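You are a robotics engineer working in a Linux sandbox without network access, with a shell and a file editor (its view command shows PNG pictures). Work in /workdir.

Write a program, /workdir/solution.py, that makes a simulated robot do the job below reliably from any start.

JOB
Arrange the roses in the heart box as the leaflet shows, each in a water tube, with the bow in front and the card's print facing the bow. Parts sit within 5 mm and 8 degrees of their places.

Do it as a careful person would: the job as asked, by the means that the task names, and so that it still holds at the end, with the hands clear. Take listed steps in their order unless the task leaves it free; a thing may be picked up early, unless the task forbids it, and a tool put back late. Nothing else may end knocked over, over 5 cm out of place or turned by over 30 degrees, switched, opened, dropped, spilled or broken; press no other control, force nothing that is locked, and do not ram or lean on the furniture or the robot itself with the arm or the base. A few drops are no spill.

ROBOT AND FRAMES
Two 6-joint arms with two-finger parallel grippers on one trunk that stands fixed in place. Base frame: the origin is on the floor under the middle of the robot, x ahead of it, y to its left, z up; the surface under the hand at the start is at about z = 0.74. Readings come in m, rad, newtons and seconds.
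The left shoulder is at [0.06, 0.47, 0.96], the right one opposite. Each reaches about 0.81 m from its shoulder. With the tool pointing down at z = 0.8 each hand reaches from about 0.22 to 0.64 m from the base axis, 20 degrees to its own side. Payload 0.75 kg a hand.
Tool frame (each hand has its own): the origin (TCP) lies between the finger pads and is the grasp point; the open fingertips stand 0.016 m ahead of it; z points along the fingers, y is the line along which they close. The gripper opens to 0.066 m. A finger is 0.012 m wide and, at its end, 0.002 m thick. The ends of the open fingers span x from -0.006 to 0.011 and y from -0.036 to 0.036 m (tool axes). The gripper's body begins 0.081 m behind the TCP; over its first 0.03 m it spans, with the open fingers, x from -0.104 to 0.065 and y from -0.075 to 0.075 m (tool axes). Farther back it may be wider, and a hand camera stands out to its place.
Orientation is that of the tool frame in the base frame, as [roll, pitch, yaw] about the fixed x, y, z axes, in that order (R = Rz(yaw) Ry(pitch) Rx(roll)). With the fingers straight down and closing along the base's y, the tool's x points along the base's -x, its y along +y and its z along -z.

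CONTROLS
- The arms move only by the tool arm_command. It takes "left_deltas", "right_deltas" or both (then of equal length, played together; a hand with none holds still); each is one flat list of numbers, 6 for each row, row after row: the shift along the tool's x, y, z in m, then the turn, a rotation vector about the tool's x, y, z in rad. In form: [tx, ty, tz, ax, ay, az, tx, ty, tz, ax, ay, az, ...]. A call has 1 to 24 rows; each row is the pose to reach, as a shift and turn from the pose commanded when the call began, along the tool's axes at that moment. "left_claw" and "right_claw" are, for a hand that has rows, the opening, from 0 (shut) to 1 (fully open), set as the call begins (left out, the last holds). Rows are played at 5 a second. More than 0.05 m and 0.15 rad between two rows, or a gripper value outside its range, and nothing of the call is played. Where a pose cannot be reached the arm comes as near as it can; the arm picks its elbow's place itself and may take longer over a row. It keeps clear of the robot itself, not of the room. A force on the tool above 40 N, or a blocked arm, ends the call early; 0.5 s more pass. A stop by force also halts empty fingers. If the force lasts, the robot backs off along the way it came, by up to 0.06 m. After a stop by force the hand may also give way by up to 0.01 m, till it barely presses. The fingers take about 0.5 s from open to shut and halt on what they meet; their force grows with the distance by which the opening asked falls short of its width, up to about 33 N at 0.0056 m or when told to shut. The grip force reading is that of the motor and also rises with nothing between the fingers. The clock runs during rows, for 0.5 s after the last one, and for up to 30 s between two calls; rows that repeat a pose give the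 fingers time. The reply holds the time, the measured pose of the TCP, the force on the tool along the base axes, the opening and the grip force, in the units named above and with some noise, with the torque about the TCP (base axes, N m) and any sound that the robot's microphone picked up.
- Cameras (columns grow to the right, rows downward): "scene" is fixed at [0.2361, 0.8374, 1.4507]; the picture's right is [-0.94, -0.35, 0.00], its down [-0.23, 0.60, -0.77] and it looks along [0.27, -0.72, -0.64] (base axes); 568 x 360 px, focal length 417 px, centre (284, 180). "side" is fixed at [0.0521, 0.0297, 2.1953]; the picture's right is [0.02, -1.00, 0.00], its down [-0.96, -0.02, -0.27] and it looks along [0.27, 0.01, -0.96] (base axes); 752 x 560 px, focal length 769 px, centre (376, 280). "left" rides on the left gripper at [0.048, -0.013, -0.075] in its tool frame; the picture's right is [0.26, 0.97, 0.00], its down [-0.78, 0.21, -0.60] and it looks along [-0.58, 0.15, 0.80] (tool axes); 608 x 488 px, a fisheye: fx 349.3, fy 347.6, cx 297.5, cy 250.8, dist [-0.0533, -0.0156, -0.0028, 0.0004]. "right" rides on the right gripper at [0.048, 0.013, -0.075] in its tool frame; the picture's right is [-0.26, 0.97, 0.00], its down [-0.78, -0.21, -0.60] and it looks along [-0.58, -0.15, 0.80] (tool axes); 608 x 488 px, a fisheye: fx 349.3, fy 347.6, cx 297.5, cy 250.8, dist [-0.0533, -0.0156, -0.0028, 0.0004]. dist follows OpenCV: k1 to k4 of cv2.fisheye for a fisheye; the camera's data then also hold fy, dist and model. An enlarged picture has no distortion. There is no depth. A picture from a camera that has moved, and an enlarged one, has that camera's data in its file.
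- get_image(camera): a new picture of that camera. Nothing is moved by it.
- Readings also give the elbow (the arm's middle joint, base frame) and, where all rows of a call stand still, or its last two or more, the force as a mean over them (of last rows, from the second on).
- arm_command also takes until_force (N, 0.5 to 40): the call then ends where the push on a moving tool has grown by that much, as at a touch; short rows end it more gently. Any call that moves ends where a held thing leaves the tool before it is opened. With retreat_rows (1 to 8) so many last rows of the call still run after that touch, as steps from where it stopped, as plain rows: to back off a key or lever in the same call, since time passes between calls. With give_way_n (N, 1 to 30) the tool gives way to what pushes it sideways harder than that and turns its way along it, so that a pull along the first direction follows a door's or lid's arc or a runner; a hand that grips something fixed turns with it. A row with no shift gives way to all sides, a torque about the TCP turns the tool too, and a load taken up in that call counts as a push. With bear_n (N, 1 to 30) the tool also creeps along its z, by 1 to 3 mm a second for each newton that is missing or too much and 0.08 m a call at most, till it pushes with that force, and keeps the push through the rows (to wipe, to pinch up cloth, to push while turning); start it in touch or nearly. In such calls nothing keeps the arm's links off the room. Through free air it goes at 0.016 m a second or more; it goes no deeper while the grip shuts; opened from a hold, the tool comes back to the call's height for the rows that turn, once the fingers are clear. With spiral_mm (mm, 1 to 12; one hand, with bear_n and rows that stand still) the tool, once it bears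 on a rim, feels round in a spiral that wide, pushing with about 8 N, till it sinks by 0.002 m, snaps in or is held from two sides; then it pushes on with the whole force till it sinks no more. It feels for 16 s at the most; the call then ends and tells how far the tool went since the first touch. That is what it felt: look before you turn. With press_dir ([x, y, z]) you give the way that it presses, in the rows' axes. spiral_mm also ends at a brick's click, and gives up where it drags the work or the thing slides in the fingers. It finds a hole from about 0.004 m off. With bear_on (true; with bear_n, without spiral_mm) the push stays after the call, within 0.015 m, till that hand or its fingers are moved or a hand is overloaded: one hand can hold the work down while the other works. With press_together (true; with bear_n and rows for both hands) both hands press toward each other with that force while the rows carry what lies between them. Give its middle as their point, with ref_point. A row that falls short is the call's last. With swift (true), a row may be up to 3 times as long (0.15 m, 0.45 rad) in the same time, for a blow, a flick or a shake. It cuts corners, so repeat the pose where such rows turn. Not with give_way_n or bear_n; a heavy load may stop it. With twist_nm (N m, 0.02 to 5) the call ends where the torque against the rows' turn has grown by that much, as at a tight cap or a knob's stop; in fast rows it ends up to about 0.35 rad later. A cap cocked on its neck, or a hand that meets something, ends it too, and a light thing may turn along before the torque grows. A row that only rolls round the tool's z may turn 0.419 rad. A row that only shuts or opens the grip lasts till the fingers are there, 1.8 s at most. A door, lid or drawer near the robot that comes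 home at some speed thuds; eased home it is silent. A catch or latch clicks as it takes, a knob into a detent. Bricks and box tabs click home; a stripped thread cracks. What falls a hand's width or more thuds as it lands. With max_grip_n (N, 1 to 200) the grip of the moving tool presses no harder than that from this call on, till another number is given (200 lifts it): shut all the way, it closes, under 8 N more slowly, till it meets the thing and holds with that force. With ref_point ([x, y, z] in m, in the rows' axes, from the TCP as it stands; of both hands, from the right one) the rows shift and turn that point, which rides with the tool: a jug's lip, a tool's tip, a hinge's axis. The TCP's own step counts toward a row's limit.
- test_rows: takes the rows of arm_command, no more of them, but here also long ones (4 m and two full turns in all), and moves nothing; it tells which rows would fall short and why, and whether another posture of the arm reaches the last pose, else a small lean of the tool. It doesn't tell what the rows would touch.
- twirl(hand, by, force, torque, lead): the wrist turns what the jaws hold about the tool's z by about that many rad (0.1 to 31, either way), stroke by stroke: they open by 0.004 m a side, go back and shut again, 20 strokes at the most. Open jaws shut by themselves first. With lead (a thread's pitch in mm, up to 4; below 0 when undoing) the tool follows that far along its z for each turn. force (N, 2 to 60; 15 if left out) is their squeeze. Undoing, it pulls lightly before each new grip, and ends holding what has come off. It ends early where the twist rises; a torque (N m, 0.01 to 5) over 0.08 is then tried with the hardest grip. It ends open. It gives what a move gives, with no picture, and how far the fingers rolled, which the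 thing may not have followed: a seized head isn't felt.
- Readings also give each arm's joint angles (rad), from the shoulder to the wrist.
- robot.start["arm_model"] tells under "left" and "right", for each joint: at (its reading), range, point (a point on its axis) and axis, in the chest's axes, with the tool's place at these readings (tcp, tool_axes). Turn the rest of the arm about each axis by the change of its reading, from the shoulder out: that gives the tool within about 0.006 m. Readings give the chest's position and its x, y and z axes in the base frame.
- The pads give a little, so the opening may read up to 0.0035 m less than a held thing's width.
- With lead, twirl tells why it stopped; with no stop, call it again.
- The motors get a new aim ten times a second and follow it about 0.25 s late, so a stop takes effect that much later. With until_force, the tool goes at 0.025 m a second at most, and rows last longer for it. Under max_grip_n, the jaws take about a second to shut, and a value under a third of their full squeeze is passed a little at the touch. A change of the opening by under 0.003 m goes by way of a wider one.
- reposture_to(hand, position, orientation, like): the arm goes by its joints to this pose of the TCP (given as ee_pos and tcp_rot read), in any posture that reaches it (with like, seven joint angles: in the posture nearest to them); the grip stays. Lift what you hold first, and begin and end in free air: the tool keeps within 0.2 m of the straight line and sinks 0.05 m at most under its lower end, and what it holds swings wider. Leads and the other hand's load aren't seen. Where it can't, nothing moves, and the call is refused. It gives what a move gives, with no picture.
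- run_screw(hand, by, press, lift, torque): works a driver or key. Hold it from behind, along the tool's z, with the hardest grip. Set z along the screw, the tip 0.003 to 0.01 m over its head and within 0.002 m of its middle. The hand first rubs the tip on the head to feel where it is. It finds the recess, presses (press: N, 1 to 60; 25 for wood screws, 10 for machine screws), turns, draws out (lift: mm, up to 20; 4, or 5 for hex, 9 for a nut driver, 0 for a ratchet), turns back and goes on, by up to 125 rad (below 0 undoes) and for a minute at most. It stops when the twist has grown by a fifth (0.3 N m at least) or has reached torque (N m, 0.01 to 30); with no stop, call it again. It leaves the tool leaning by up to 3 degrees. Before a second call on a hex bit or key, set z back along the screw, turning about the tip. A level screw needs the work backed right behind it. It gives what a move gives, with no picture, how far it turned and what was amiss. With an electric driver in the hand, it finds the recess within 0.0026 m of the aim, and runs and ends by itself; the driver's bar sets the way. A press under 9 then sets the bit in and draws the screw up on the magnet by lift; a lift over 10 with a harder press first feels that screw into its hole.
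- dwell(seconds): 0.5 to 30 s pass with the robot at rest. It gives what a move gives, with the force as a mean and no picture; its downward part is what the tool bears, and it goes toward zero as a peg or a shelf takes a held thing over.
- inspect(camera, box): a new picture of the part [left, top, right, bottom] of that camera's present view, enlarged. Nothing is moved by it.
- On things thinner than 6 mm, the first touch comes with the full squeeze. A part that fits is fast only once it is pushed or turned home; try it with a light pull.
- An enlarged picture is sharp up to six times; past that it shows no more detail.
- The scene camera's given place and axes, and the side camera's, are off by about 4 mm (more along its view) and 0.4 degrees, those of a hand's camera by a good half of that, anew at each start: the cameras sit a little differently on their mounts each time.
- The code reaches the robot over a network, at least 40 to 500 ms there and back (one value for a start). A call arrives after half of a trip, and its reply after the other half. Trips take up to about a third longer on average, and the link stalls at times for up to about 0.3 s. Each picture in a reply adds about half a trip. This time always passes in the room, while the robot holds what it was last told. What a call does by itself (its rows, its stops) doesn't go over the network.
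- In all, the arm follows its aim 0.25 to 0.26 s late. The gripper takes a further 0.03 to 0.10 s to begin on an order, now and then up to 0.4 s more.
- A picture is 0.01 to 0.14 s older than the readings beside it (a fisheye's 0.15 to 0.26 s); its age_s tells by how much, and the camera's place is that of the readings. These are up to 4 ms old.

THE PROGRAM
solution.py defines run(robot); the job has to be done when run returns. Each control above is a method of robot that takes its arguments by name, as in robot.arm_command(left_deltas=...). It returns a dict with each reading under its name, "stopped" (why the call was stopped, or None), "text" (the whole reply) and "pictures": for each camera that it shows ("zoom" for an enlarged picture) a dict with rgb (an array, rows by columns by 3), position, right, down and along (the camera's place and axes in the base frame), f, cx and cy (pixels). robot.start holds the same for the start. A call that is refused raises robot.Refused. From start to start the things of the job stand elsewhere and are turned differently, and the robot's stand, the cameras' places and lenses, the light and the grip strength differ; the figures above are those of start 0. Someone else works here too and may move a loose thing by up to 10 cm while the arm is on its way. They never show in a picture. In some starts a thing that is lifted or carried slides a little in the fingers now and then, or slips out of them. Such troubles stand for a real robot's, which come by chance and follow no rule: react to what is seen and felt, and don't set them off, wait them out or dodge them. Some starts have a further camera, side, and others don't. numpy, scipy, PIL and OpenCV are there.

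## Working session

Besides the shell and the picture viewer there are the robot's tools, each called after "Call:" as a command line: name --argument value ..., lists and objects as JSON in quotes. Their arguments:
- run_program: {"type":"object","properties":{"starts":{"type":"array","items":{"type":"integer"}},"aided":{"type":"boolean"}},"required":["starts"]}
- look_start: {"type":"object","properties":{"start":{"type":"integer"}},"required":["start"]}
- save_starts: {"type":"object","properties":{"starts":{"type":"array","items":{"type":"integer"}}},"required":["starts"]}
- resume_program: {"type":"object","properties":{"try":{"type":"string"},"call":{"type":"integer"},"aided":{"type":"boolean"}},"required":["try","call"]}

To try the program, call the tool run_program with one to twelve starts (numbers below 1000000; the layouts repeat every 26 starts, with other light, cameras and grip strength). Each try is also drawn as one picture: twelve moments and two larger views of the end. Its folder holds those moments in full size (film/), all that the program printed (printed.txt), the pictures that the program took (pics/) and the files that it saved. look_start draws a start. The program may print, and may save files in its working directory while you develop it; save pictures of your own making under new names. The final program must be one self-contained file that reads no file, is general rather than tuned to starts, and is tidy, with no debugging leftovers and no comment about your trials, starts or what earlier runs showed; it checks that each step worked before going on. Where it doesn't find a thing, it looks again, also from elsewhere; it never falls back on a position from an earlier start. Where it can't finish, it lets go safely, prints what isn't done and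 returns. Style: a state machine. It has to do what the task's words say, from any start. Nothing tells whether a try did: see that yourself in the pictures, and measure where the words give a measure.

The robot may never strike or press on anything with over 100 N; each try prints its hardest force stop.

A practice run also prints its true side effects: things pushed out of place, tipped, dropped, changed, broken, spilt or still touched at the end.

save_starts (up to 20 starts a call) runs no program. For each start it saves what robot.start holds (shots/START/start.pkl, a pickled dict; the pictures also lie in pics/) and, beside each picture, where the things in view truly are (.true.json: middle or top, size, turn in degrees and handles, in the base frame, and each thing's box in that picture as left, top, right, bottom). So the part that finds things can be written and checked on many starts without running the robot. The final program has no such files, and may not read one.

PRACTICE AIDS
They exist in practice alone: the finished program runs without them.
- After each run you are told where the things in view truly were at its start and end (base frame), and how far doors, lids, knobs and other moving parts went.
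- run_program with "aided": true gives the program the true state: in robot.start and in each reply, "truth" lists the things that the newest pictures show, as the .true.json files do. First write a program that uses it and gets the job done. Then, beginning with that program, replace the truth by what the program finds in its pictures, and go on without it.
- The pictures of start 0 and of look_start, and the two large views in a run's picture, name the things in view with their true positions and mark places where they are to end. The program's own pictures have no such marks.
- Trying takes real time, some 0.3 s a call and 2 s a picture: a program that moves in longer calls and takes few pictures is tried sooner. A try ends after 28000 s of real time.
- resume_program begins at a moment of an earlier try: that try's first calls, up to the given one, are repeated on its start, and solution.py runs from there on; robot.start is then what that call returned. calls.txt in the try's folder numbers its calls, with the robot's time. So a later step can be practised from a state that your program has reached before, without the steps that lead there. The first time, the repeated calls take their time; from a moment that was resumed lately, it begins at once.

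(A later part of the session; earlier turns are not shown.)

```bash
cd /workdir; cat src/b_arm.py src/b_vision.py
```

```text
# ---------------------------------------------------------------- an arm

class Arm:
    """One arm with its camera. Poses are true ones: the joints' zero errors are taken out."""

    UPPER, CROOK, FORE, HAND = 0.3, 0.0595, 0.3, 0.1998
    STRETCH = 0.59
    SPAN = 66 * MM

    def __init__(self, robot, name):
        self.robot, self.name = robot, name
        self.shoulder = np.add(robot.start["chest position"], robot.start["arm_model"][name]["point"][1])
        self.senses = np.array([-1, 1, 1, -1, 1, -1] if name == "left" else [1] * 6)
        self.note(robot.start)
        self.command = self.read
        self.zero = np.zeros(6)
        self.trim = np.zeros(6)
        self.camera = robot.start["pictures"][name]
        self.mount = self.given_mount = inv(self.read) @ camera_pose(self.camera)
        self.gains = np.ones(3)
        self.knows_fingers = False

    def note(self, reply):
        self.read = frame(reply[self.name + "_ee_pos"], Rotation.from_euler("xyz", reply[self.name + "_tcp_rot"]).as_rotvec())
        self.gap = reply[self.name + "_finger_gap"]

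    def joints(self, pose):
        wrist = self.wrist(pose)
        upper, crook = np.hypot(self.UPPER, self.CROOK), np.arctan2(self.CROOK, self.UPPER)
        bend = np.arccos(np.clip((wrist @ wrist - upper ** 2 - self.FORE ** 2) / (2 * upper * self.FORE), -1, 1))
        lift = np.arctan2(norm(wrist[:2]), wrist[2]) - np.arctan2(self.FORE * np.sin(bend), upper + self.FORE * np.cos(bend))
        forearm = Rotation.from_euler("ZY", [heading(wrist), lift + bend])
        return np.r_[heading(wrist), lift - crook, bend + crook, (forearm.inv() * Rotation.from_matrix(pose[:3, :3])).as_euler("ZYZ")]

    def forward(self, q):
        return (frame(self.shoulder, (0, 0, q[0])) @ frame(turn=(0, q[1], 0)) @ frame((self.CROOK, 0, self.UPPER), (0, q[2], 0))
                @ frame((0, 0, self.FORE), (0, 0, q[3])) @ frame(turn=(0, q[4], 0)) @ frame((0, 0, self.HAND), (0, 0, q[5])))

    def wrist(self, pose):
        return pose[:3, 3] - self.HAND * pose[:3, 2] - self.shoulder

    def corrected(self, read):
        return self.forward(self.joints(read) + self.zero)

    @property
    def pose(self):
        return self.corrected(self.read)

    def bearing(self, point):
        return heading(point[:2] - self.shoulder[:2])

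    def reaches(self, pose):
        return norm(self.wrist(pose)) <= self.STRETCH and self.joints(pose)[1] < 1.19

    def leaned(self, pose, angle, about=None):
        """The pose with the wrist leaning toward the shoulder."""
        about = pose[:3, 3] if about is None else about
        return frame(about, unit(np.cross(about - self.shoulder, UP)) * angle) @ shifted(pose, -about)

    def within_reach(self, pose):
        for _ in range(60):
            if not self.reaches(pose):
                pose = self.leaned(pose, DEG)
        return pose

    def line(self, start, end, speed, ease):
        """Poses along a straight line, with the wrist turning the way that its joints allow."""
        first, last = self.joints(start), self.joints(end)
        length = norm((end - start)[:3, 3])
        turn = max(abs(last - first)[3:].max(), norm(twist(inv(start) @ end)[3:]))
        marks = list(np.linspace(0, 1, int(max(length / (0.2 * speed), turn / 0.13)) + 2)[1:])
        span = max(length, 0.2 * turn)
        if ease and span / len(marks) > 8 * MM:
            marks.insert(-1, 1 - 3 * MM / span)
        for mark in marks:
            pose, straight = self.forward(first + mark * (last - first)), start + mark * (end - start)
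            pose = frame(turn=swing(pose[:3, 2], straight[:3, 2])) @ pose
            pose[:3, 3] = straight[:3, 3]
            yield pose

    def play(self, poses, **options):
        """Sends poses as rows."""
        fine = []
        for start, end in zip([self.command] + poses, poses):
            step = twist(inv(start) @ end)
            count = int(max(norm(step[:3]) / 0.048, norm(step[3:]) / 0.145)) + 1
            fine += [start @ frame(step[:3] * k / count, step[3:] * k / count) for k in range(1, count + 1)]
        for first in range(0, len(fine), 24):
            batch = fine[first:first + 24]
            rows = np.ravel([twist(inv(self.command) @ pose) for pose in batch]).tolist()
            reply = self.robot.arm_command(**{self.name + "_deltas": rows}, **options)
            self.note(reply)
            self.command = batch[-1]
            if reply["stopped"] or "out of reach" in reply["text"]:
                self.command = self.read
                raise Trouble(f"the {self.name} arm stopped: {reply['stopped'] or 'out of reach'}")

    def regain(self):
        """In free air, gives the arm its usual posture and a command that is known exactly."""
        pose = self.command = self.within_reach(self.read)
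        self.note(self.robot.reposture_to(hand=self.name, position=pose[:3, 3].tolist(),
                                          orientation=Rotation.from_matrix(pose[:3, :3]).as_euler("xyz").tolist(),
                                          like=np.insert(self.joints(pose) * self.senses, 2, 0).tolist()))
        self.trim[:] = 0

    def lags(self, q):
        """How far the joints rest behind their command, by sag and friction, after turning back and after turning on."""
        reach, slope = norm(self.wrist(self.forward(q))[:2]), q[1] + q[2]
        sag = [0, 4.8 - 52 * reach, -8 * np.sin(slope), 11.5 * np.sin(slope) * np.sin(q[3]) * np.sin(q[4]),
               -11.5 * (np.cos(slope) * np.sin(q[4]) + np.sin(slope) * np.cos(q[3]) * np.cos(q[4])), 0]
        return (sag + np.outer([-1, 1], [2.6, 0.6 + 31 * reach, 6.5, 2.8, 3, 2.9])) * 1e-3 + self.trim

    def move(self, *targets, speed=0.22, free=True, **options):
        """Goes through the targets, leading each joint by its lag; in free air it learns what is left of that nearby."""
        path = [self.pose]
        for target in targets:
            path += self.line(path[-1], target, speed, target is targets[-1])
        self.trim *= np.exp(-norm((path[-1] - path[0])[:3, 3]) / 0.1)
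        aim, rest, way, poses = self.joints(self.command), self.joints(self.read), np.zeros(6), []
        for pose in path[1:]:
            goal = self.joints(pose) - self.zero
            lags = self.lags(goal)
            moves = (abs(goal - rest) > 1e-3) | ((goal - rest) * way > 0)
            way, rest = np.where(moves, np.sign(goal - rest), way), np.where(moves, goal, rest)
            aim = np.where(moves, goal + np.where(way > 0, lags[1], lags[0]), np.clip(aim, *(rest + lags)))
            poses.append(self.forward(aim))
        self.play(poses, **options)
        if free:
            self.trim = np.clip(self.trim + 0.4 * abs(way) * (rest - self.joints(self.read)), -0.01, 0.01)

    def settle(self, target, tolerance=1.3 * MM):
        for _ in range(4):
            if norm((self.pose - target)[:3, 3] * [1, 1, 0.7]) > tolerance:
                self.move(target, speed=0.03)

    def opening(self, gap):
        return {self.name + "_claw": min(gap / self.SPAN, 1.0)}

    def grip(self, gap, rows=3, **options):
        self.play([self.command] * rows, **self.opening(gap), **options)

    def look(self, points=None, margin=15 * MM):
        """The camera's picture, or an enlarged one of some points."""
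        if points is None:
            return View(self, self.robot.get_image(camera=self.name)["pictures"][self.name])
        whole = View(self, self.camera, self.read)
        pixels = whole.project(np.array(points))
        half = np.clip(np.ptp(pixels, axis=0).max() / 2 + margin * whole.scale(np.mean(points, 0)), 45, 240)
        centre = np.clip((pixels.min(0) + pixels.max(0)) / 2, half, whole.size - half)
        box = [int(edge) for edge in np.r_[centre - half, centre + half]]
        return View(self, self.robot.inspect(camera=self.name, box=box)["pictures"]["zoom"])
# ---------------------------------------------------------------- pictures

class View:
    """A picture of a hand's camera, placed by that arm's present calibration."""

    def __init__(self, arm, picture, read=None):
        self.arm, self.gap, self.picture, self.raw = arm, arm.gap, picture, picture["rgb"]
        self.read = camera_pose(picture) @ inv(arm.given_mount) if read is None else read
        self.focal = np.array([picture["f"], picture.get("fy", picture["f"])])
        self.centre = np.array([picture["cx"], picture["cy"]]) - 0.5
        self.lens = picture["dist"] if picture.get("model") == "fisheye" else None
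        self.size = np.array(self.raw.shape[1::-1])
        self.tool = self.arm.corrected(self.read)
        self.pose = self.tool @ self.arm.mount
        self.eye = self.pose[:3, 3]

    def again(self):
        """The same picture under the arm's newest calibration."""
        view = View(self.arm, self.picture)
        view.gap = self.gap
        return view

    def bend(self, angle):
        return 1 + sum(k * angle ** (2 * i + 2) for i, k in enumerate(self.lens))

    def project(self, points):
        local = (points - self.eye) @ self.pose[:3, :3]
        if self.lens is None:
            return local[..., :2] / np.maximum(local[..., 2:], MM) * self.focal + self.centre
        radius = norm(local[..., :2], axis=-1, keepdims=True) + 1e-12
        angle = np.minimum(np.arctan2(radius, local[..., 2:]), 1.4)
        return local[..., :2] * (angle * self.bend(angle) / radius) * self.focal + self.centre

    def rays(self, pixels):
        plane = (np.asarray(pixels, float) - self.centre) / self.focal
        if self.lens is not None:
            angle = radius = np.clip(norm(plane, axis=-1, keepdims=True), 1e-9, 1.15)
            for _ in range(12):
                angle = radius / self.bend(angle)
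            plane = unit(plane) * np.tan(angle)
        return unit(np.concatenate([plane, np.ones_like(plane[..., :1])], -1)) @ self.pose[:3, :3].T

    def on_level(self, pixels, z):
        rays = self.rays(pixels)
        return self.eye + rays * (z - self.eye[2]) / np.minimum(rays[..., 2:], -0.02)

    def scale(self, point):
        """Pixels to the metre at a point."""
        return self.focal[0] / norm(point - self.eye)

    def cover(self, solids):
        """The pixels that convex solids cover."""
        mask = np.zeros(self.raw.shape[:2], np.uint8)
        for solid in solids:
            pixels = np.clip(self.project(solid), -9e3, 9e3).round().astype(np.int32)
            cv2.fillConvexPoly(mask, cv2.convexHull(pixels), 1)
        return mask

    @cached_property
    def clear(self):
        """1 where neither a finger nor the lens's rim hides the room."""
        hidden = self.cover(carry(self.tool, part) for part in finger_solids(self.gap))
        if self.lens is not None:
            rows, columns = np.indices(hidden.shape)
            hidden[np.hypot(columns - self.centre[0], rows - self.centre[1]) > 0.93 * self.focal[0]] = 1
        return 1 - cv2.dilate(hidden, disc(3 if self.arm.knows_fingers else 14)).astype(np.float32)

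    @cached_property
    def rgb(self):
        return cv2.GaussianBlur(self.raw * self.arm.gains.astype(np.float32), (0, 0), 0.7)

    def blend(self, *weights):
        return self.rgb @ np.float32(weights) / (self.rgb.sum(2) + 45)

    @cached_property
    def colour(self):
        return np.log(self.rgb + 20)

    @cached_property
    def light(self):
        return np.log(self.rgb.mean(2) + 20)

    @cached_property
    def dark(self):
        value = np.log(self.rgb.max(2) + 20)
        return np.clip((np.median(value[self.clear > 0]) - value) / 0.55, 0, 1)

    @cached_property
    def green(self):
        return np.clip(np.minimum(self.blend(-6, 6, 0), self.blend(0, 12, -12)), 0, 1)

    @cached_property
    def leafy(self):
        """Above 0.25 on a stalk, which is greener than wood and gold, and yellower than a tube."""
        rgb = cv2.GaussianBlur(self.rgb, (0, 0), 1.3) + 6
        shares = rgb / rgb.sum(2, keepdims=True)
        return np.clip((shares @ np.float32([[-2.75, 5, -2.25], [-7.1, 7.9, 0.4], [6.95, -1.05, -4.55]]).T).min(2), 0, 0.5)

    @cached_property
    def gold(self):
        return np.clip(np.minimum(self.blend(-12, 21, -9), self.blend(8, -3, -5)), 0, 1)

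    @cached_property
    def rosy(self):
        return np.clip(np.minimum(self.blend(7, -15, 8), self.blend(10, -10, 0)), 0, 1)

    @cached_property
    def warm(self):
        return np.clip(self.blend(5, 0, -5), 0, 1)

    @cached_property
    def yellow(self):
        return self.blend(0, 5, -5)

    @cached_property
    def brass(self):
        """High on gold, also where it glares."""
        return self.yellow + np.clip(self.rgb[..., 0] / float(85 * self.arm.gains[0]) - 2, 0, 1)


def camera_pose(picture):
    axes = np.array([picture["right"], picture["down"], picture["along"]]).T
    return frame(picture["position"], Rotation.from_matrix(axes).as_rotvec())


def disc(radius):
    reach = int(radius)
    return (np.hypot(*np.mgrid[-reach:reach + 1, -reach:reach + 1]) <= radius).astype(np.uint8)


def sample(image, pixels, outside=cv2.BORDER_CONSTANT):
    spots = np.float32(pixels)
    if spots.ndim == 2:
        return sample(image, spots[:, None], outside)[:, 0] if len(spots) else np.zeros(0)
    return cv2.remap(image, spots, None, cv2.INTER_LINEAR, borderMode=outside)


class Plan:
    """A square of the table as seen from straight above: rows along x, columns along y."""

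    def __init__(self, centre, half, step, reach=np.inf):
        self.step = step
        ticks = np.arange(-half, half + step / 2, step)
        self.xy = np.dstack(np.meshgrid(centre[0] + ticks, centre[1] + ticks, indexing="ij"))
        self.beyond = norm(self.xy - centre[:2], axis=2) > reach

    def level(self, view, image, z):
        """The image laid on the level z, and where that is in sight."""
        pixels = view.project(np.dstack([self.xy, np.full(self.xy.shape[:2], z)]))
        return sample(image, pixels, cv2.BORDER_REPLICATE), sample(view.clear, pixels)

    def mean(self, image, outer, inner=0.0):
        """Means over a disc or ring about each cell."""
        reach = int(outer / self.step) + 1
        radius = np.hypot(*np.mgrid[-reach:reach + 1, -reach:reach + 1])
        kernel = np.clip(outer / self.step - radius + 0.5, 0, 1)
        if inner:
            kernel -= np.clip(inner / self.step - radius + 0.5, 0, 1)
        return cv2.filter2D(image, -1, np.float32(kernel / kernel.sum()))

    def contrast(self, image, seen, limit):
        """How far each cell stands out from what is round it."""
        around = self.mean(image * seen, 18 * MM) / (self.mean(seen, 18 * MM) + 1e-3)
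        return self.mean(np.clip(image - around, -limit, limit) * seen, 3 * MM)

    def footprint(self, view, image, height):
        """Where an upright block may stand whose colour the image marks: from -0.5 (not) to 0.5."""
        levels = [self.level(view, image, TABLE + z) for z in (0, height)]
        return self.mean(np.min([np.clip(2 * value - 0.9, -0.5, 0.5) * seen for value, seen in levels], 0), 3 * MM)

    def search(self, layers, yaws):
        """Where a pattern scores best. A layer is a score map and the pattern's points on it."""
        best = (-np.inf, None)
        size = len(self.xy)
        rim = int(max(norm(points[:, :2], axis=1).max() for _, points in layers) / self.step) + 2
        padded = [np.pad(score, rim) for score, _ in layers]
        for yaw in yaws:
            total = np.float32(-1e3) * self.beyond
            for score, (_, points) in zip(padded, layers):
                for i, j in (carry(flat(0, 0, yaw), points)[:, :2] / self.step).round().astype(int) + rim:
                    total += score[i:i + size, j:j + size]
            if total.max() > best[0]:
                best = total.max(), flat(*self.xy.reshape(-1, 2)[total.argmax()], yaw)
        return best[0] / sum(len(points) for _, points in layers), best[1]


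# ---------------------------------------------------------------- fitting shapes to edges

Edges = namedtuple("Edges", "view image points normals")
Fit = namedtuple("Fit", "pose support count information")


def loop_edges(view, image, pose, loop):
    """The edge points of a closed curve, inside which the image is high."""
    pixels = view.project(carry(pose, loop))
    along = unit(np.roll(pixels, -1, 0) - np.roll(pixels, 1, 0))
    normals = along[:, ::-1] * [1, -1]
    return Edges(view, image, loop, normals * np.sign(np.sum(normals * (pixels - pixels.mean(0)))))


def line_edges(view, image, pose, start, end, count):
    points = np.linspace(start, end, count)
    along = unit(np.gradient(view.project(carry(pose, points)), axis=0))
    return Edges(view, image, points, along[:, ::-1] * [1, -1])


def outline_edges(view, image, pose, solids, spacing=2 * MM):
    """The silhouette of a body made of convex solids, inside which the image is high."""
    eye = carry(inv(pose), view.eye)
    facing = frame(turn=swing(UP, unit(np.vstack(solids).mean(0) - eye)))[:3, :3]

    def picture(points):
        local = (points - eye) @ facing
        return np.float32(1e3 * local[:, :2] / local[:, 2:])

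    hulls = [solid[cv2.convexHull(picture(solid), returnPoints=False)[:, 0]] for solid in solids]
    parts = []
    for hull in hulls:
        edges = loop_edges(view, image, pose, resample(hull, spacing))
        for other in (picture(other) for other in hulls if other is not hull):
            edges = only(edges, [cv2.pointPolygonTest(other, spot, True) < -3 for spot in picture(edges.points).tolist()])
        parts.append(edges)
    return Edges(view, image, np.vstack([e.points for e in parts]), np.vstack([e.normals for e in parts]))


def resample(loop, spacing):
    loop = np.vstack([loop, loop[:1]])
    length = np.r_[0, np.cumsum(norm(np.diff(loop, axis=0), axis=1))]
    marks = np.linspace(0, length[-1], max(8, int(length[-1] / spacing)), endpoint=False)
    return np.column_stack([np.interp(marks, length, column) for column in loop.T])


def only(edges, keep):
    keep = np.array(keep, bool)
    return edges._replace(points=edges.points[keep], normals=edges.normals[keep])


def unhidden(edges, pose, hidden):
    return only(edges, sample(hidden, edges.view.project(carry(pose, edges.points))) == 0)


def match_edges(edges, pose, reach, behind_fingers):
    """Looks across each edge point for the steepest fall of the image; gives the pixel and a weight."""
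    view = edges.view
    pixels = view.project(carry(pose, edges.points))
    keep = np.all((pixels > 3) & (pixels < view.size - 4), axis=1)
    if behind_fingers:
        keep &= sample(view.clear, pixels) > 0.9
    edges, pixels = only(edges, keep), pixels[keep]
    if not keep.any():
        return edges, pixels, np.zeros(0)
    grain = np.sqrt(view.focal[0] / 350)
    count = int(max(2 * reach * view.scale(carry(pose, edges.points.mean(0))) / grain, 3)) + 4
    steps = np.arange(-count, count + 1) * grain / 2
    values = sample(edges.image, pixels[:, None] + edges.normals[:, None] * steps[:, None], cv2.BORDER_REPLICATE)
    fall = -2 * ndimage.gaussian_filter1d(values, 1.5, axis=1, order=1, mode="nearest")
    if fall.ndim == 3:
        fall = norm(fall, axis=2)
    peak = (fall[:, 3:-3] >= fall[:, 2:-4]) & (fall[:, 3:-3] > fall[:, 4:-2])
    best = 3 + np.argmax(peak * (np.sqrt(np.maximum(fall, 0)) * (1 - 0.5 * abs(steps / steps[-1])))[:, 3:-3], axis=1)
    rows = np.arange(len(best))
    before, top, after = (fall[rows, best + k] for k in (-1, 0, 1))
    between = np.clip((after - before) / (2 * (2 * top - before - after) + 1e-9), -0.5, 0.5)
    found = pixels + edges.normals * (steps[best] + between * grain / 2)[:, None]
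    return edges, found, np.clip(top / 0.04 - 0.25, 0, 1) * peak[rows, best - 3]


def fit_shape(shape, guess, slack, reaches=(5 * MM, 3 * MM, 1.5 * MM), behind_fingers=True):
    """Moves a pose till the edges shape(pose) lie on those of the pictures.

    slack is how far the guess may be off, as shifts and turns in its own axes.
    """
    slack = np.array(slack, float)
    free = np.flatnonzero(slack)
    state = np.zeros(6)
    support, count, information = 0.0, 0, np.zeros((6, 6))

    def posed(state):
        return guess @ frame(state[:3], state[3:])

    for reach in reaches:
        matches = [match_edges(edges, posed(state), reach, behind_fingers) for edges in shape(posed(state))]
        matches = [match for match in matches if len(match[2])]
        if not matches:
            return Fit(guess, 0.0, 0, information)
        strength = np.concatenate([weights for _, _, weights in matches])
        pixel = np.concatenate([np.full(len(w), 1 / e.view.scale(carry(guess, e.points.mean(0)))) for e, _, w in matches])

        def misses(state):
            pose = posed(state)
            return pixel * np.concatenate([np.sum((e.view.project(carry(pose, e.points)) - found) * e.normals, 1)
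                                           for e, found, _ in matches])

        noise = np.hypot(pixel, 0.3 * MM)
        for width in (1.0, 0.5, 0.25, 0.2):
            miss = misses(state)
            slope = np.column_stack([(misses(state + 1e-5 * np.eye(6)[k]) - miss) / 1e-5 for k in free])
            weights = strength / (1 + (miss / np.maximum(width * reach, 0.7 * pixel)) ** 2) ** 2 / noise ** 2
            information[np.ix_(free, free)] = slope.T @ (slope * weights[:, None])
            state[free] -= np.linalg.solve(information[np.ix_(free, free)] + np.diag(slack[free] ** -2),
                                           slope.T @ (weights * miss) + state[free] / slack[free] ** 2)
        support, count = np.mean(strength * (abs(misses(state)) < 1.5 * noise)), len(strength)
    return Fit(posed(state), support, count, information)


def best_fit(shape, guesses, slack, plain=0.85, **options):
    """The best supported fit from several guesses; a plainly good one ends the search."""
    fits = []
    for guess in guesses:
        fits.append(fit_shape(shape, guess, slack, **options))
        if fits[-1].support > plain and fits[-1].count >= 24:
            break
    return max(fits, key=lambda fit: fit.support * np.sqrt(fit.count))


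def around(pose, step, steps=2):
    """Poses on a grid about a pose, the nearest first."""
    shifts = sorted(product(range(-steps, steps + 1), range(-steps, steps + 1), [0]), key=norm)
    return [pose @ frame(np.multiply(shift, step)) for shift in shifts if norm(shift) <= steps]
```

```bash
cd /workdir; cat src/c_find.py src/c_small.py src/d_calibrate.py
```

```text
# ---------------------------------------------------------------- what the things on the table look like

LOOSE = np.r_[[20 * MM] * 3, [4 * DEG] * 3]
ON_TABLE = np.r_[10 * MM, 10 * MM, 2 * MM, 0, 0, 4 * DEG]
WIDE = np.array([7, 5, 3, 1.5]) * MM


def finger_edges(view, image, pose):
    return [line_edges(view, image, pose, np.multiply(start, mirror), np.multiply(end, mirror), count)
            for start, end, count in FINGER_LINES for mirror in ([MM, MM, MM], [MM, -MM, MM])]


def visible(edges, pose, solids):
    """The edges that the solids do not hide."""
    hidden = edges[0].view.cover(carry(pose, solid) for solid in solids)
    return [unhidden(part, pose, hidden) for part in edges]


def wood_edges(view, pose, size, load):
    outline = outline_edges(view, view.warm, pose, [block(size[0], size[1], 0, size[2])], size.max() / 15)
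    return visible([outline], pose, load)


def full_rack_edges(view, pose):
    tubes = [solid for hole in TUBE_HOLES for solid in tube_solids(hole, 20 * MM)]
    return [outline_edges(view, view.green, pose, tubes, 4 * MM)] + rack_edges(view, pose)


def rack_edges(view, pose):
    return wood_edges(view, pose, TUBE_RACK, [cylinder(12 * MM, 20 * MM, 77 * MM) + hole for hole in TUBE_HOLES])


def rose_rack_edges(view, pose):
    return wood_edges(view, pose, ROSE_RACK, [bloom_solid(hole, 4 * MM) for hole in ROSE_HOLES])


def pick_block_edges(view, pose):
    load = [block(10 * MM, 36 * MM, 85 * MM, 115 * MM) + BOW_HOLE, block(6 * MM, 17 * MM, 125 * MM, 150 * MM) + HOLDER_HOLE]
    return wood_edges(view, pose, PICK_BLOCK, load)


def card_block_edges(view, pose):
    card = outline_edges(view, view.colour, pose, [CARD_SOLID + UP * CARD_MIDDLE], 3 * MM)
    return wood_edges(view, pose, CARD_BLOCK, [block(39 * MM, 2 * MM, 15 * MM, 60 * MM)]) + [only(card, card.points[:, 2] > CARD_BLOCK[2])]


def socket_edges(view, pose):
    return [loop_edges(view, -view.light, pose, circle(7.95 * MM, 37.8 * MM, socket, 16)) for socket in SOCKETS]


def insert_edges(view, pose):
    plate = loop_edges(view, view.light, pose, heart(65.5 * MM, 3 * MM, 4 * MM))
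    return socket_edges(view, pose) + visible([plate], pose, [cylinder(13 * MM, 0, 42 * MM, socket) for socket in SOCKETS])


def box_edges(view, pose):
    """The rim: its inner edge where the wall's outside faces the camera, else its outer edge."""
    edges = []
    for radius, side in ((67.3 * MM, 1), (70.3 * MM, -1)):
        rim = heart(radius, BOX_RIM, 4 * MM)
        outward = np.cross(unit(np.roll(rim, -1, 0) - np.roll(rim, 1, 0)), UP)
        facing = np.sum(outward * unit(carry(inv(pose), view.eye) - rim), 1)
        edges.append(only(loop_edges(view, -view.light, pose, rim), side * facing > 0.03))
    return edges


def box_change(before, after, box, rose_rack):
    """The share of the ground about the box's near side that has turned dark or light between two pictures."""
    ground = carry(box, np.vstack([heart(radius * MM, 0) for radius in range(50, 101, 5)]))
    ground = ground[norm(ground - after.eye, axis=1) < norm(box[:3, 3] - after.eye)]
    blooms = sample(after.cover(carry(rose_rack, bloom_solid(hole, 6 * MM)) for hole in ROSE_HOLES), after.project(ground))
    return np.mean((abs(np.subtract(*(sample(view.dark, view.project(ground)) for view in (before, after)))) > 0.5) & (blooms == 0))


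def wood_layers(plan, view, size):
    wood = plan.footprint(view, view.warm, size[2])
    return [(sign * wood, resample(rectangle(*(size[:2] - sign * 5 * MM), 0), size[:2].sum() / 8)) for sign in (1, -1)]


def spot_full_rack(view, plan):
    layers = []
    for height in (45 * MM, 60 * MM, 77 * MM):
        green = np.prod(plan.level(view, view.green, TABLE + height), 0)
        layers.append((plan.mean(green, 6 * MM) - plan.mean(green, 22 * MM, 12 * MM), TUBE_HOLES))
    return [plan.search(layers, np.arange(-90, 90, 3) * DEG)]


def spot_rack(view, plan):
    return [plan.search(wood_layers(plan, view, TUBE_RACK), np.arange(-90, 90, 3) * DEG)]


def spot_rose_rack(view, plan):
    return [plan.search(wood_layers(plan, view, ROSE_RACK), np.arange(-45, 45, 2) * DEG)]


def spot_pick_block(view, plan):
    layers = wood_layers(plan, view, PICK_BLOCK)
    for hole, height in ((BOW_HOLE, 113 * MM), (HOLDER_HOLE, 145 * MM)):
        gold = plan.mean(np.prod(plan.level(view, view.gold, TABLE + height), 0), 4 * MM)
        layers.append((2 * np.minimum(gold, 0.4), hole + np.outer([-1, 0, 1], [0, 9 * MM, 0])))
    return [plan.search(layers, np.arange(0, 360, 4) * DEG)]


def spot_card_block(view, plan):
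    return [plan.search(wood_layers(plan, view, CARD_BLOCK), np.arange(first, first + 45, 5) * DEG) for first in range(-180, 0, 45)]


def spot_insert(view, plan):
    light, seen = plan.level(view, view.light, TABLE + 39 * MM)
    holes = np.clip(plan.mean(light, 14 * MM, 9 * MM) - plan.mean(light, 6 * MM), -0.2, 0.3) * (plan.mean(seen, 14 * MM) > 0.95)
    white = plan.contrast(*plan.level(view, view.light, TABLE + 3 * MM), 0.1)
    layers = [(3 * holes, SOCKETS), (white, heart(60 * MM, 0, 18 * MM)), (-white, heart(71 * MM, 0, 20 * MM))]
    return [plan.search(layers, np.arange(first, first + 90, 4) * DEG) for first in range(0, 360, 90)]


def spot_box(view, plan):
    white = 3 * plan.contrast(*plan.level(view, view.light, TABLE + BOX_RIM), 0.15) - plan.footprint(view, view.dark, BOX_RIM)
    layers = [(-white, heart(62 * MM, 0, 18 * MM)), (white, heart(78 * MM, 0, 20 * MM))]
    return [plan.search(layers, np.arange(first, first + 120, 4) * DEG) for first in (-60, 60, 180)]


Sight = namedtuple("Sight", "spot edges middle distance score")
SIGHTS = {
    "tubes": Sight(spot_full_rack, full_rack_edges, (0, 0, 0.04), 0.28, 0.3),
    "tube rack": Sight(spot_rack, rack_edges, (0, 0, 0.03), 0.30, 0.2),
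    "rose rack": Sight(spot_rose_rack, rose_rack_edges, (0, 0, 0.08), 0.38, 0.2),
    "pick block": Sight(spot_pick_block, pick_block_edges, (0, 0, 0.08), 0.30, 0.3),
    "card block": Sight(spot_card_block, card_block_edges, (0, 0, 0.03), 0.28, 0.25),
    "insert": Sight(spot_insert, insert_edges, (-0.03, 0, 0.02), 0.32, 0.08),
    "box": Sight(spot_box, box_edges, (-0.03, 0, 0.08), 0.33, 0.15),
}


def recognise(view, name, slack=ON_TABLE, near=None, load=()):
    """The best fit of a thing, near a pose or anywhere in a picture, or None. It may bear a load of solids."""
    sight = SIGHTS[name]
    plan = Plan(view.on_level(view.centre * [1, 0.7], TABLE), 0.27, 3 * MM) if near is None else Plan(near[:3, 3], 0.27, 3 * MM, 0.14)
    guesses = [guess for score, guess in sight.spot(view, plan) if score > sight.score] + ([] if near is None else [near])
    fits = [fit_shape(lambda pose: visible(sight.edges(view, pose), pose, load), guess, slack, WIDE) for guess in guesses]
    return max((fit for fit in fits if fit.support > 0.58 and fit.count > 30), key=lambda fit: fit.support, default=None)
# ---------------------------------------------------------------- the parts that the fingers take

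@dataclass(eq=False)
class Part:
    """A part's frame has z up its length; `edges` gives its outline from some height above its tip up."""
    name: str
    length: float  # from the origin down to the tip
    top: float  # from the origin up
    width: float  # between the fingers
    body: list = ()  # convex solids, from the tip up
    edges: Callable = None
    play: tuple = None  # how far it may sit off in the fingers, in mm and degrees
    rest: tuple = None  # and how far in its place
    pinch: tuple = (0, 0, 0)  # where it is gripped
    ahead: float = 4 * MM  # and how far that lies ahead of the tool's origin
    lean: float = 15 * DEG
    force: float = 25
    proof: float = 0.53  # the share of its outline that must be seen

    @property
    def opening(self):
        return self.width + 19 * MM

    def grasp(self, turn=0.0, lean=None):
        """The tool's pose in the part's frame."""
        return tool_pose(self.pinch, turn, self.lean if lean is None else lean) @ frame((-2.5 * MM, 0, -self.ahead))

    def ends(self, pose, hidden=0.0):
        return carry(pose, [UP * self.top, UP * (hidden - self.length)])

    def pointed_edges(self, view, pose, hidden):
        """The outline with its lower end counted several times, since only that shows a swing toward the camera."""
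        outline, *others = self.edges(view, pose, hidden)
        down = unit(np.diff(view.project(self.ends(pose)), axis=0)[0])
        end = only(outline, (outline.normals @ down > 0.5) & (outline.points[:, 2] < hidden - self.length + 6 * MM))
        return [outline] + others + [end] * (len(outline.points) // (2 * len(end.points) + 1))


def slack(*sizes):
    """Three shifts in mm and three turns in degrees."""
    return np.multiply(sizes, [MM] * 3 + [DEG] * 3)


def tube_edges(view, pose, hidden):
    top = loop_edges(view, view.colour, pose, circle(9.65 * MM, 75 * MM - TUBE.length))
    return [outline_edges(view, view.green, pose, tube_solids(-UP * TUBE.length, hidden), 1.5 * MM), top]


def stalk_edges(view, pose, hidden):
    outline = outline_edges(view, view.leafy, pose, [stalk_solid(-UP * ROSE.length, hidden)], MM)
    return visible([only(outline, outline.points[:, 2] < hidden + 55 * MM - ROSE.length)], pose, [bloom_solid(-UP * ROSE.length, 3 * MM)])


def holder_edges(view, pose, hidden):
    outline = outline_edges(view, view.yellow if hidden > 15 * MM else view.brass, pose, [stick_solid(HOLDER.length, hidden), CLIP], 1.5 * MM)
    return [outline, outline._replace(image=view.colour)]


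def bow_edges(view, pose, hidden):
    """The loops of a bow that stands in a hole, else its stick."""
    if hidden > 15 * MM:
        outline = outline_edges(view, view.colour, pose, [BOW_KNOT, BOW_LOOP, BOW_LOOP * [-1, 1, 1], stick_solid(BOW.length)], 1.5 * MM)
        hems = [loop_edges(view, view.colour, pose, resample(BOW_HEM * [side, 1, 1], 1.5 * MM)) for side in (1, -1)]
        return [only(outline, outline.points[:, 2] > -8 * MM)] + [only(hem, abs(hem.points[:, 0]) > 14 * MM) for hem in hems]
    outline = outline_edges(view, view.brass, pose, [stick_solid(BOW.length, hidden)], 1.2 * MM)
    return visible([outline, outline._replace(image=view.colour)], pose, [BOW_CROWN * 1.05])


def card_edges(view, pose, hidden):
    outline = outline_edges(view, view.colour, pose, [CARD_SOLID], 1.5 * MM)
    return [only(outline, outline.points[:, 2] > hidden - CARD.length - MM)]


INSERT = Part("insert", 0, 40 * MM, 23 * MM, pinch=(0, 0, 33 * MM), ahead=6 * MM, force=200)
STAND = Part("card block", 0, 58 * MM, 35 * MM, pinch=(0, 0, 14 * MM), ahead=9 * MM)
TUBE = Part("tube", 69 * MM, 6 * MM, 18 * MM, tube_solids(-UP * 69 * MM), tube_edges,
            play=(0, 0.5, 2, 1.5, 4, 0), rest=(0, 1, 5, 0.5, 0, 0), ahead=3 * MM)
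HOLDER = Part("card holder", 135 * MM, 10 * MM, 27 * MM, [stick_solid(135 * MM), CLIP], holder_edges,
              play=(0, 0.5, 2, 1.5, 4, 2), rest=(1, 1, 4, 0.5, 0.5, 3), ahead=5 * MM, proof=0.56)
BOW = Part("bow", 107 * MM, 3 * MM, 13 * MM, [stick_solid(107 * MM), BOW_CROWN], bow_edges,
           play=(0, 0.7, 0, 1.5, 4, 1), rest=(2, 1, 5, 0.5, 0, 3), ahead=6 * MM, lean=22 * DEG, proof=0.63)
ROSE = Part("rose", 109 * MM, 14 * MM, 45 * MM, [stalk_solid(-UP * 109 * MM), bloom_solid(-UP * 109 * MM, 2 * MM)], stalk_edges,
            play=(0, 1.5, 0, 4, 5, 0), lean=18 * DEG, force=8, proof=0.42)
CARD = Part("card", 25 * MM, 25 * MM, 1.3 * MM, [CARD_SOLID], card_edges,
            play=(1, 0.3, 1, 1, 3, 1), rest=(4, 0, 5, 0, 5, 3), pinch=(-12 * MM, 0, 16 * MM))


# A mouth's frame has its origin in the middle of its rim.

def socket_mouth(view, pose):
    return [loop_edges(view, -view.light, pose, circle(8 * MM, -2.5 * MM, count=40))]


def square_mouth(view, pose):
    return [loop_edges(view, view.light, pose, resample(rectangle(6.2 * MM, 6.2 * MM, 0), MM)),
            loop_edges(view, -view.light, pose, resample(rectangle(3.3 * MM, 3.3 * MM, -2 * MM), MM))]


def rack_mouth(view, pose):
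    return [loop_edges(view, -view.light, pose, circle(8.5 * MM, 0, count=60))]


def cap_mouth(view, pose):
    outline = outline_edges(view, view.green, pose, tube_solids(-UP * 75 * MM, 50 * MM), 1.5 * MM)
    return [only(outline, outline.points[:, 2] > -24 * MM), loop_edges(view, -view.light, pose, circle(3.4 * MM, -4 * MM, count=16))]


def clip_mouth(view, pose):
    """The groove between the clip's jaws."""
    jaw = np.array([[-14, 0.5, -5], [-14, 2.9, 0], [-14, 4.1, 0], [14, 4.1, 0], [14, 2.9, 0], [14, 0.5, -5]]) * MM
    groove = resample(np.vstack([jaw, jaw[::-1] * [1, -1, 1]]), MM)
    return [loop_edges(view, image, pose, groove) for image in (view.yellow, view.colour)]


# How a part goes into a mouth: how far above it is steered, how deep it is let go, how deep it comes to rest,
# how far from the middle it may seem to enter, and how far aside the tool waits, so that the part does not hide the mouth.
Seat = namedtuple("Seat", "edges hover release depth leeway aside", defaults=[(-6 * MM, 0, 0)])
SOCKET = Seat(socket_mouth, 28 * MM, 18 * MM, 37 * MM, 7 * MM)
SQUARE = Seat(square_mouth, 20 * MM, 25 * MM, 45 * MM, 7 * MM, (-9 * MM, 0, 0))
CAP = Seat(cap_mouth, 25 * MM, 57 * MM, 69 * MM, 8.5 * MM)
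LEAN = 37 * DEG  # of a rose in a hole of the tube rack
RACK_HOLE = Seat(rack_mouth, 25 * MM, 19 * MM, 20 * MM, 12 * MM)
SLOT = Seat(clip_mouth, 30 * MM, 16 * MM, 16 * MM, 6 * MM, (16 * MM, 12 * MM, 0))


def find_mouth(view, mouth, seat, screens):
    """Fits a mouth of which some solids hide a part; None if it is not there."""
    hidden = cv2.dilate(view.cover(screens), disc(4))
    fit = best_fit(lambda pose: [unhidden(edges, pose, hidden) for edges in seat.edges(view, pose)], around(mouth, 4 * MM, 3), slack(4, 4, 0, 0, 0, 0))
    return fit.pose if fit.support > 0.55 and fit.count >= 16 else None


def card_in_clip(view, card):
    """From the printed side: where the clip would have the card, and where the card is; None if either is not there."""
    face = resample(np.array([[14, -3, -20], [14, -3.5, 0], [-14, -3.5, 0], [-14, -3, -20]]) * MM, MM) + UP * (SLOT.depth - CARD.length)
    home = best_fit(lambda pose: [loop_edges(view, image, pose, face) for image in (view.yellow, view.colour)],
                    around(card, 5 * MM, 3), slack(4, 4, 2, 0, 0.5, 1))
    guesses = [home.pose @ frame((x * MM, 0, z * MM)) for z in (0, 5, 10, 15) for x in sorted(range(-20, 21, 5), key=abs)]
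    fit = best_fit(lambda pose: card_edges(view, pose, 0) + [loop_edges(view, view.rosy, pose, CARD_DOT)] * 4, guesses, slack(*CARD.rest))
    return (home.pose, fit.pose) if min(home.support, fit.support) > 0.5 and shows_print(view, fit.pose) else None


def leaning(mouth, lean=LEAN):
    """A rose at rest in a hole of the tube rack; the mouth's x lies along the diagonal in which it settles."""
    return propped(mouth @ frame((6.3 * MM, 0, 0), (0, lean, 0)))


def propped(pivot):
    """The rose that lies on a hole's rim at the pivot, with its tip against the far wall."""
    return raised(pivot, ROSE.length - 15.5 * MM / max(norm(pivot[:2, 2]), 0.5))


def find_leaning(view, mouth):
    """The rose in a hole of the tube rack, seen from aside; None if it is not there."""
    above = ROSE.length - 27 * MM
    pivots = [mouth @ frame((x * MM, 0, 0), (0, lean * DEG, 0)) for lean in (41, 49, 33, 57) for x in (6.3, 3, 10)]
    fit = best_fit(lambda pivot: [edges._replace(points=edges.points + UP * above) for edges in stalk_edges(view, raised(pivot, above), 29 * MM)],
                   pivots, slack(1.5, 0, 0, 0, 6, 0))
    return propped(fit.pose) if fit.support > ROSE.proof else None


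def stalk_end(view, rose):
    """The pixel at which a rose's axis passes out of sight."""
    pixels = np.linspace(*view.project(carry(rose, np.outer(np.array([30, -60]) * MM - ROSE.length, UP))), 150)
    leafy = sample(view.leafy, pixels[:-1])
    end = pixels[np.argmax(np.r_[leafy < np.maximum.accumulate(leafy) / 2 - 0.04, True])]
    return end + unit(pixels[0] - pixels[-1]) * 3 * MM * view.scale(ROSE.ends(rose)[1])


def tints(view, points):
    """For each colour of a rose, the share of the points that are seen to have it."""
    pixels = view.project(points)
    pixels = pixels[sample(view.clear, pixels) > 0.9]
    if len(pixels) < 0.6 * len(points):
        return Counter()
    red, green, blue = sample(view.rgb, pixels).T + 5
    rosy = sample(view.rosy, pixels)
    pink, pale = np.mean((rosy > 0.2) & (green >= 0.42 * red)), np.mean((rosy < 0.2) & (blue > 0.72 * red) & (red > 0.85 * green))
    glare = min(np.mean((rosy < 0.2) & (sample(view.raw, pixels).max(1) > 245)), 2 * pink)
    return Counter(red=np.mean((rosy > 0.5) & (green < 0.42 * red)), pink=pink + glare, white=pale - glare,
                   stalk=np.mean(sample(view.leafy, pixels) > 0.25))


def patch(radius, z):
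    return np.vstack([circle(radius * size, z) for size in (0.4, 0.75, 1)])


def shows_rose(view, rose, colour, hidden):
    """Whether a close picture shows a bloom of that colour there, with a stalk or other blooms below it."""
    foot = tints(view, carry(rose, np.vstack([patch(6 * MM, hidden - ROSE.length + z * MM) for z in range(0, 14, 2)])))
    return tints(view, carry(rose, patch(17 * MM, 7 * MM)))[colour] > 0.6 and (not foot or sum(foot.values()) > 0.05)


def shows_print(view, card):
    spots = np.array([[x, 0, z] for x in range(-28, 29) for z in range(-6, 16)]) * MM
    return np.mean(sample(view.rosy, view.project(carry(card, spots))) > 0.3) > 0.05
# ---------------------------------------------------------------- calibration

def learn_camera(arm, views):
    """Takes the colour cast from the grey of the table, and the camera's seat from where it shows the fingers."""
    pixels = np.vstack([view.raw[view.clear > 0][::9] for view in views]) + 1.0
    casts = np.log(pixels.mean(1, keepdims=True) / pixels)[(pixels.min(1) > 50) & (pixels.max(1) < 245)]
    cast = np.median(casts, 0)
    for _ in range(8):
        cast = np.average(casts, 0, np.exp(-(norm(casts - cast, axis=1) / 0.05) ** 2) + 1e-9)
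    arm.gains = np.exp(cast)
    stack = np.array([view.colour for view in views])
    still, view = np.dstack([stack.mean(0), stack.std(0).sum(2)]), views[0]
    shifts = sorted(product(range(-6, 7, 3), range(-6, 7, 3), range(-8, 9, 4)), key=norm)
    fit = best_fit(lambda pose: finger_edges(view, still, pose), [view.tool @ frame(np.multiply(shift, MM)) for shift in shifts],
                   slack(4, 4, 4, 0, 0, 0), 0.97, reaches=np.array([4, 3, 2, 1, 1]) * MM, behind_fingers=False)
    if fit.support < 0.85:
        raise Trouble(f"the {arm.name} camera does not show its fingers")
    arm.mount, arm.knows_fingers = inv(fit.pose) @ view.pose, True


def learn_joints(arms, sightings):
    """Finds the joints' zero errors with which all sightings of a thing agree and put it flat on the table.

    A sighting is the thing's name, the view, and the thing's pose in the tool's frame. Gives the worst miss.
    """
    guesses = {name: level(view.tool @ local) for name, view, local in sightings}
    spread = np.tile([1.2, 0.6, 0.8, 3, 2, 3], len(arms)) * DEG
    middle = frame(UP * 40 * MM)

    def misses(state):
        for arm, zero in zip(arms, state[:len(spread)].reshape(-1, 6)):
            arm.zero = zero.copy()
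        moves = dict(zip(guesses, state[len(spread):].reshape(-1, 3)))
        return np.array([twist(inv(guesses[name] @ flat(*moves[name], 0) @ middle) @ view.arm.corrected(view.read) @ local @ middle)
                         for name, view, local in sightings]) / [0.5 * MM, 0.5 * MM, 0.7 * MM, 0.4 * DEG, 0.4 * DEG, 0.2 * DEG]

    state = np.zeros(len(spread) + 3 * len(guesses))
    for loss in ("linear", "soft_l1"):
        state = least_squares(lambda state: np.r_[misses(state).ravel(), state[:len(spread)] / spread], state,
                              loss=loss, f_scale=2.0, x_scale=0.01, max_nfev=30, ftol=1e-4).x
    return misses(state)
```

```bash
cd /workdir; cat src/e_hand.py
```

```text
# ---------------------------------------------------------------- taking and seating parts

class Hand(Arm):
    """An arm that takes parts and seats them, steering by its camera."""

    CLEAR = TABLE + 0.175

    def __init__(self, robot, name):
        self.part = self.hold = self.origin = None
        self.clutter = np.zeros((0, 3))
        super().__init__(robot, name)

    @property
    def held(self):
        return self.pose @ self.hold

    def strain(self, pose, gap=Arm.SPAN):
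        """How awkward a pose is; over 1 it should not be used."""
        q = self.joints(pose)
        x, _, z = carry(pose, GRIPPER).T
        room = np.minimum(np.maximum(x - DECK_FRONT, z - DECK_TOP), z - TABLE).min()
        limits = [(norm(self.wrist(pose)) - self.STRETCH) * 100, (abs(q[5]) - 2.75) * 8, (abs(q[3]) - 1.7) * 3, (0.55 - q[4]) * 4,
                  (q[4] - 2.0) * 10, (q[1] - 1.15) * 20, (20 * MM - room) * 100,
                  (8 * MM - clearance(carry(inv(pose), self.clutter), gap)) * 200]
        return np.maximum(limits, 0).sum() + 0.02 * q[5] ** 2 + 0.3 * (1 + pose[2, 2])

    def easiest_grasp(self, part, poses, turns, leans):
        """The grasp with the least strain at all the part's poses."""
        grasps = [part.grasp(turn * DEG, lean * DEG) for turn, lean in product(turns, leans)]
        return min(grasps, key=lambda grasp: sum(self.strain(pose @ grasp, part.opening) for pose in poses))

    def easiest_turn(self, part, pose, grasp, turns):
        """The least strain with which a round part is drawn from a pose, and the turn about its axis that gives it."""
        return min((max(self.strain(raised(spun(pose, turn), rise) @ grasp, part.opening) for rise in (0, 40 * MM)) + 0.05 * abs(np.sin(turn)), turn)
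                   for turn in np.multiply(turns, DEG))

    def facing(self, point):
        return flat(*point[:2], self.bearing(point), point[2])

    def note(self, reply):
        super().note(reply)
        if self.part and (self.gap < self.part.width / 2 - MM or "left the tool" in str(reply["stopped"])):
            lost, self.part, self.command = self.part, None, self.read
            raise Trouble(f"the {lost.name} left the fingers")

    def clear_of(self, *poses):
        """Poses above those that are too low to travel at."""
        floor = self.CLEAR + max(self.part.length if self.part else 0, 45 * MM)
        return [self.within_reach(at_height(pose, floor)) for pose in poses if pose[2, 3] < floor - 3 * MM]

    def travel(self, target, **options):
        """Goes up, across above everything on the table, and down to the target."""
        self.move(*self.clear_of(self.pose, target), self.within_reach(target), **options)

    def park(self):
        """Rests at its own side, with the middle of the table in the camera's view."""
        side = np.sign(self.shoulder[1])
        place = tool_pose((0.38, 0.38 * side, 1.06), -70 * DEG * side, 47 * DEG)
        if norm((self.pose - place)[:3, 3]) > 0.04:
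            self.travel(place)

    def withdraw(self):
        """Rises from wherever a step broke off; empty fingers open first."""
        if not self.part:
            self.grip(self.gap + 12 * MM)
        elif self.clear_of(self.pose):
            self.move(self.within_reach(raised(self.held, 30 * MM) @ inv(self.hold)), speed=0.06, free=False)
        for pose in self.clear_of(self.pose):
            self.move(pose, speed=0.08, free=False)
        self.regain()

    def standoff(self, distance):
        """The tool's pose about a point that the camera sees between the open fingers, or clear of what they hold."""
        seat = self.given_mount[:3, 3]
        return frame(-seat - distance * unit(np.array([45 if self.part else 15, 0, 15]) * MM - seat))

    def vantage(self, point, distance, turn=0.0, tilt=0.0):
        poses = [tool_pose(point, self.bearing(point) + turn, tilt + more * DEG) @ self.standoff(distance) for more in range(0, 42, 2)]
        return next((pose for pose in poses if self.reaches(pose)), poses[-1])

    def view_of(self, point, distance, turn=0.0, tilt=0.0, margin=None):
        self.travel(self.vantage(point, distance, turn, tilt), **({} if self.part else self.opening(self.SPAN)))
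        view = self.look([point], margin) if margin else self.look()
        if self.part:
            view.clear *= 1 - view.cover(carry(self.held, solid) for solid in self.part.body)
        return view

    def approach(self, part, pose, grasp):
        self.travel(raised(pose, 35 * MM) @ grasp, **self.opening(max(part.opening, 40 * MM)))

    def examine(self, part, pose, hidden):
        """Fits a part that stands in a hole, in a close picture."""
        view = self.look(part.ends(pose, hidden), 40 * MM)
        fit = best_fit(lambda pose: part.edges(view, pose, hidden), around(pose, 5 * MM), slack(4, 4, 0, 0.5, 0.5, part.rest[5]))
        if fit.support < part.proof:
            raise Trouble(f"the {part.name} is not where it should be")
        return fit.pose

    def misfit(self, part, home, hidden):
        """A part's pose in the frame of its place, from a close picture; None if it is not there."""
        view = self.look(part.ends(raised(home, 10 * MM), hidden), 40 * MM)
        guesses = [home @ frame((0, side * MM, rise)) for side in (0, -4, 4) for rise in np.arange(0, hidden - 5 * MM, 5 * MM)]
        fit = best_fit(lambda pose: part.edges(view, pose, hidden - (pose - home)[2, 3]), guesses, slack(*part.rest))
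        return inv(home) @ fit.pose if fit.support > part.proof else None

    def take(self, part, pose, grasp, draw):
        """Comes down on a part, grips it and draws it out."""
        self.move(raised(pose, 22 * MM) @ grasp, pose @ grasp, speed=0.06, **self.opening(part.opening))
        self.close_on(part, pose, grasp)
        self.move(self.within_reach(raised(pose, draw) @ grasp), speed=0.06, free=False)

    def close_on(self, part, pose, grasp):
        self.settle(pose @ grasp, 1.2 * MM)
        self.grip(0, 6, max_grip_n=part.force)
        if abs(self.gap - part.width) > max(0.22 * part.width, 3 * MM):
            self.grip(part.opening)
            raise Trouble(f"the fingers missed the {part.name}")
        self.part, self.hold, self.origin = part, inv(self.pose) @ pose, pose
        self.hold[1, 3] = 0

    def bring(self, *poses, **options):
        """Moves the held part through poses; gives how far it stays short of the last, along its axis."""
        self.move(*[pose @ inv(self.hold) for pose in poses], **options)
        return (inv(poses[-1]) @ self.held)[2, 3]

    def swings(self, widest):
        """The held part as it may have swung between the fingers."""
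        across = range(-16, 17, 4) if self.part is ROSE else [0]
        turns = sorted(product(across, range(-widest, widest + 1, 3), [0]), key=lambda turn: np.hypot(2 * turn[0], turn[1]))
        return [self.held @ frame(turn=np.multiply(turn, DEG)) for turn in turns]

    def fit_held(self, view, hidden):
        return best_fit(lambda pose: self.part.pointed_edges(view, pose, hidden), self.swings(30), slack(*self.part.play))

    @property
    def sees_tip(self):
        return carry(self.hold, -UP * self.part.length)[0] < 50 * MM

    def sight(self, mouth, seat, screens):
        """Measures the held part and the mouth below it in one picture."""
        part = self.part
        view = self.look(np.vstack([carry(self.held, part.body[0]), mouth[:3, 3]]), 20 * MM)
        held = self.fit_held(view, 0)
        if held.support < part.proof:
            raise Trouble(f"the {part.name} sits wrong in the fingers")
        self.hold = inv(view.tool) @ held.pose
        screens = [carry(held.pose, solid) for solid in part.body] + [solid for solid in screens if solid[:, 2].max() > mouth[2, 3] + 5 * MM]
        return find_mouth(view, mouth, seat, screens)

    def hover(self, mouth, seat):
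        """Where the tool waits above a mouth."""
        return raised(mouth, self.part.length + seat.hover) @ inv(self.hold) @ frame(seat.aside)

    def enter(self, mouth, seat, screens=(), slant=np.eye(4)):
        """Steers the held part's tip into the mouth above which it hovers; gives the mouth as seen."""
        length, dip, sighted = self.part.length, 12 * MM, self.sees_tip
        for attempt in range(4):
            if attempt:
                self.move(*map(self.within_reach, [raised(self.held, seat.hover) @ inv(self.hold), self.hover(mouth @ slant, seat)]), speed=0.06)
            seen = self.sight(mouth, seat, screens) if sighted else mouth
            if seen is None:
                continue
            mouth, rim = seen, raised(seen @ slant, length)
            if norm(carry((self.hover(mouth @ slant, seat) - self.pose) @ self.hold, -UP * length)) > 12 * MM:
                continue
            self.bring(raised(rim, 11 * MM), raised(rim, 5 * MM), speed=0.05)
            self.settle(raised(rim, 5 * MM) @ inv(self.hold))
            if self.bring(raised(rim, -dip), speed=0.025, free=False) < 6 * MM and (not sighted or self.is_in(mouth, seat)):
                return mouth
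        raise Trouble(f"the {self.part.name} does not go in")

    def is_in(self, mouth, seat):
        """Whether the held part is seen to end in a mouth, and not beside it."""
        hidden = self.part.length + carry(inv(self.held), mouth[:3, 3])[2]
        view = self.look(self.part.ends(self.held), 30 * MM)
        pose = self.fit_held(view, hidden - 3 * MM).pose
        end = stalk_end(view, pose) if self.part is ROSE else view.project(self.part.ends(pose, hidden)[1])
        return norm(view.on_level(end, mouth[2, 3]) - mouth[:3, 3]) < seat.leeway

    def let_go(self, gap, way):
        self.part = None
        self.grip(gap, 4)
        self.move(self.within_reach(shifted(self.pose, way)), speed=0.08)

    def put_back(self):
        """Lets a held part go where it was taken."""
        self.travel(raised(self.origin, 50 * MM) @ inv(self.hold))
        self.bring(raised(self.origin, 3 * MM), speed=0.03, free=False)
        self.let_go(self.gap + 13 * MM, self.origin[:3, 2] * 50 * MM)

    def seat(self, mouth, seat, screens):
        """Puts the held part into the mouth above which it hovers, and lets go; gives the mouth as seen."""
        mouth = self.enter(mouth, seat, screens)
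        self.bring(raised(mouth, self.part.length - seat.release), speed=0.04, free=False)
        self.let_go(self.gap + 13 * MM, UP * 35 * MM)
        return mouth

    def press(self, part, home, rise):
        """Pushes a part that stands proud home with the shut fingertips."""
        down = home @ tool_pose(UP * (part.top - 4 * MM), 0, 10 * DEG) @ frame((-3.5 * MM, 0, -15 * MM))
        self.travel(shifted(down, UP * (rise + 15 * MM)), **self.opening(0))
        self.move(down, speed=0.02, free=False)
```

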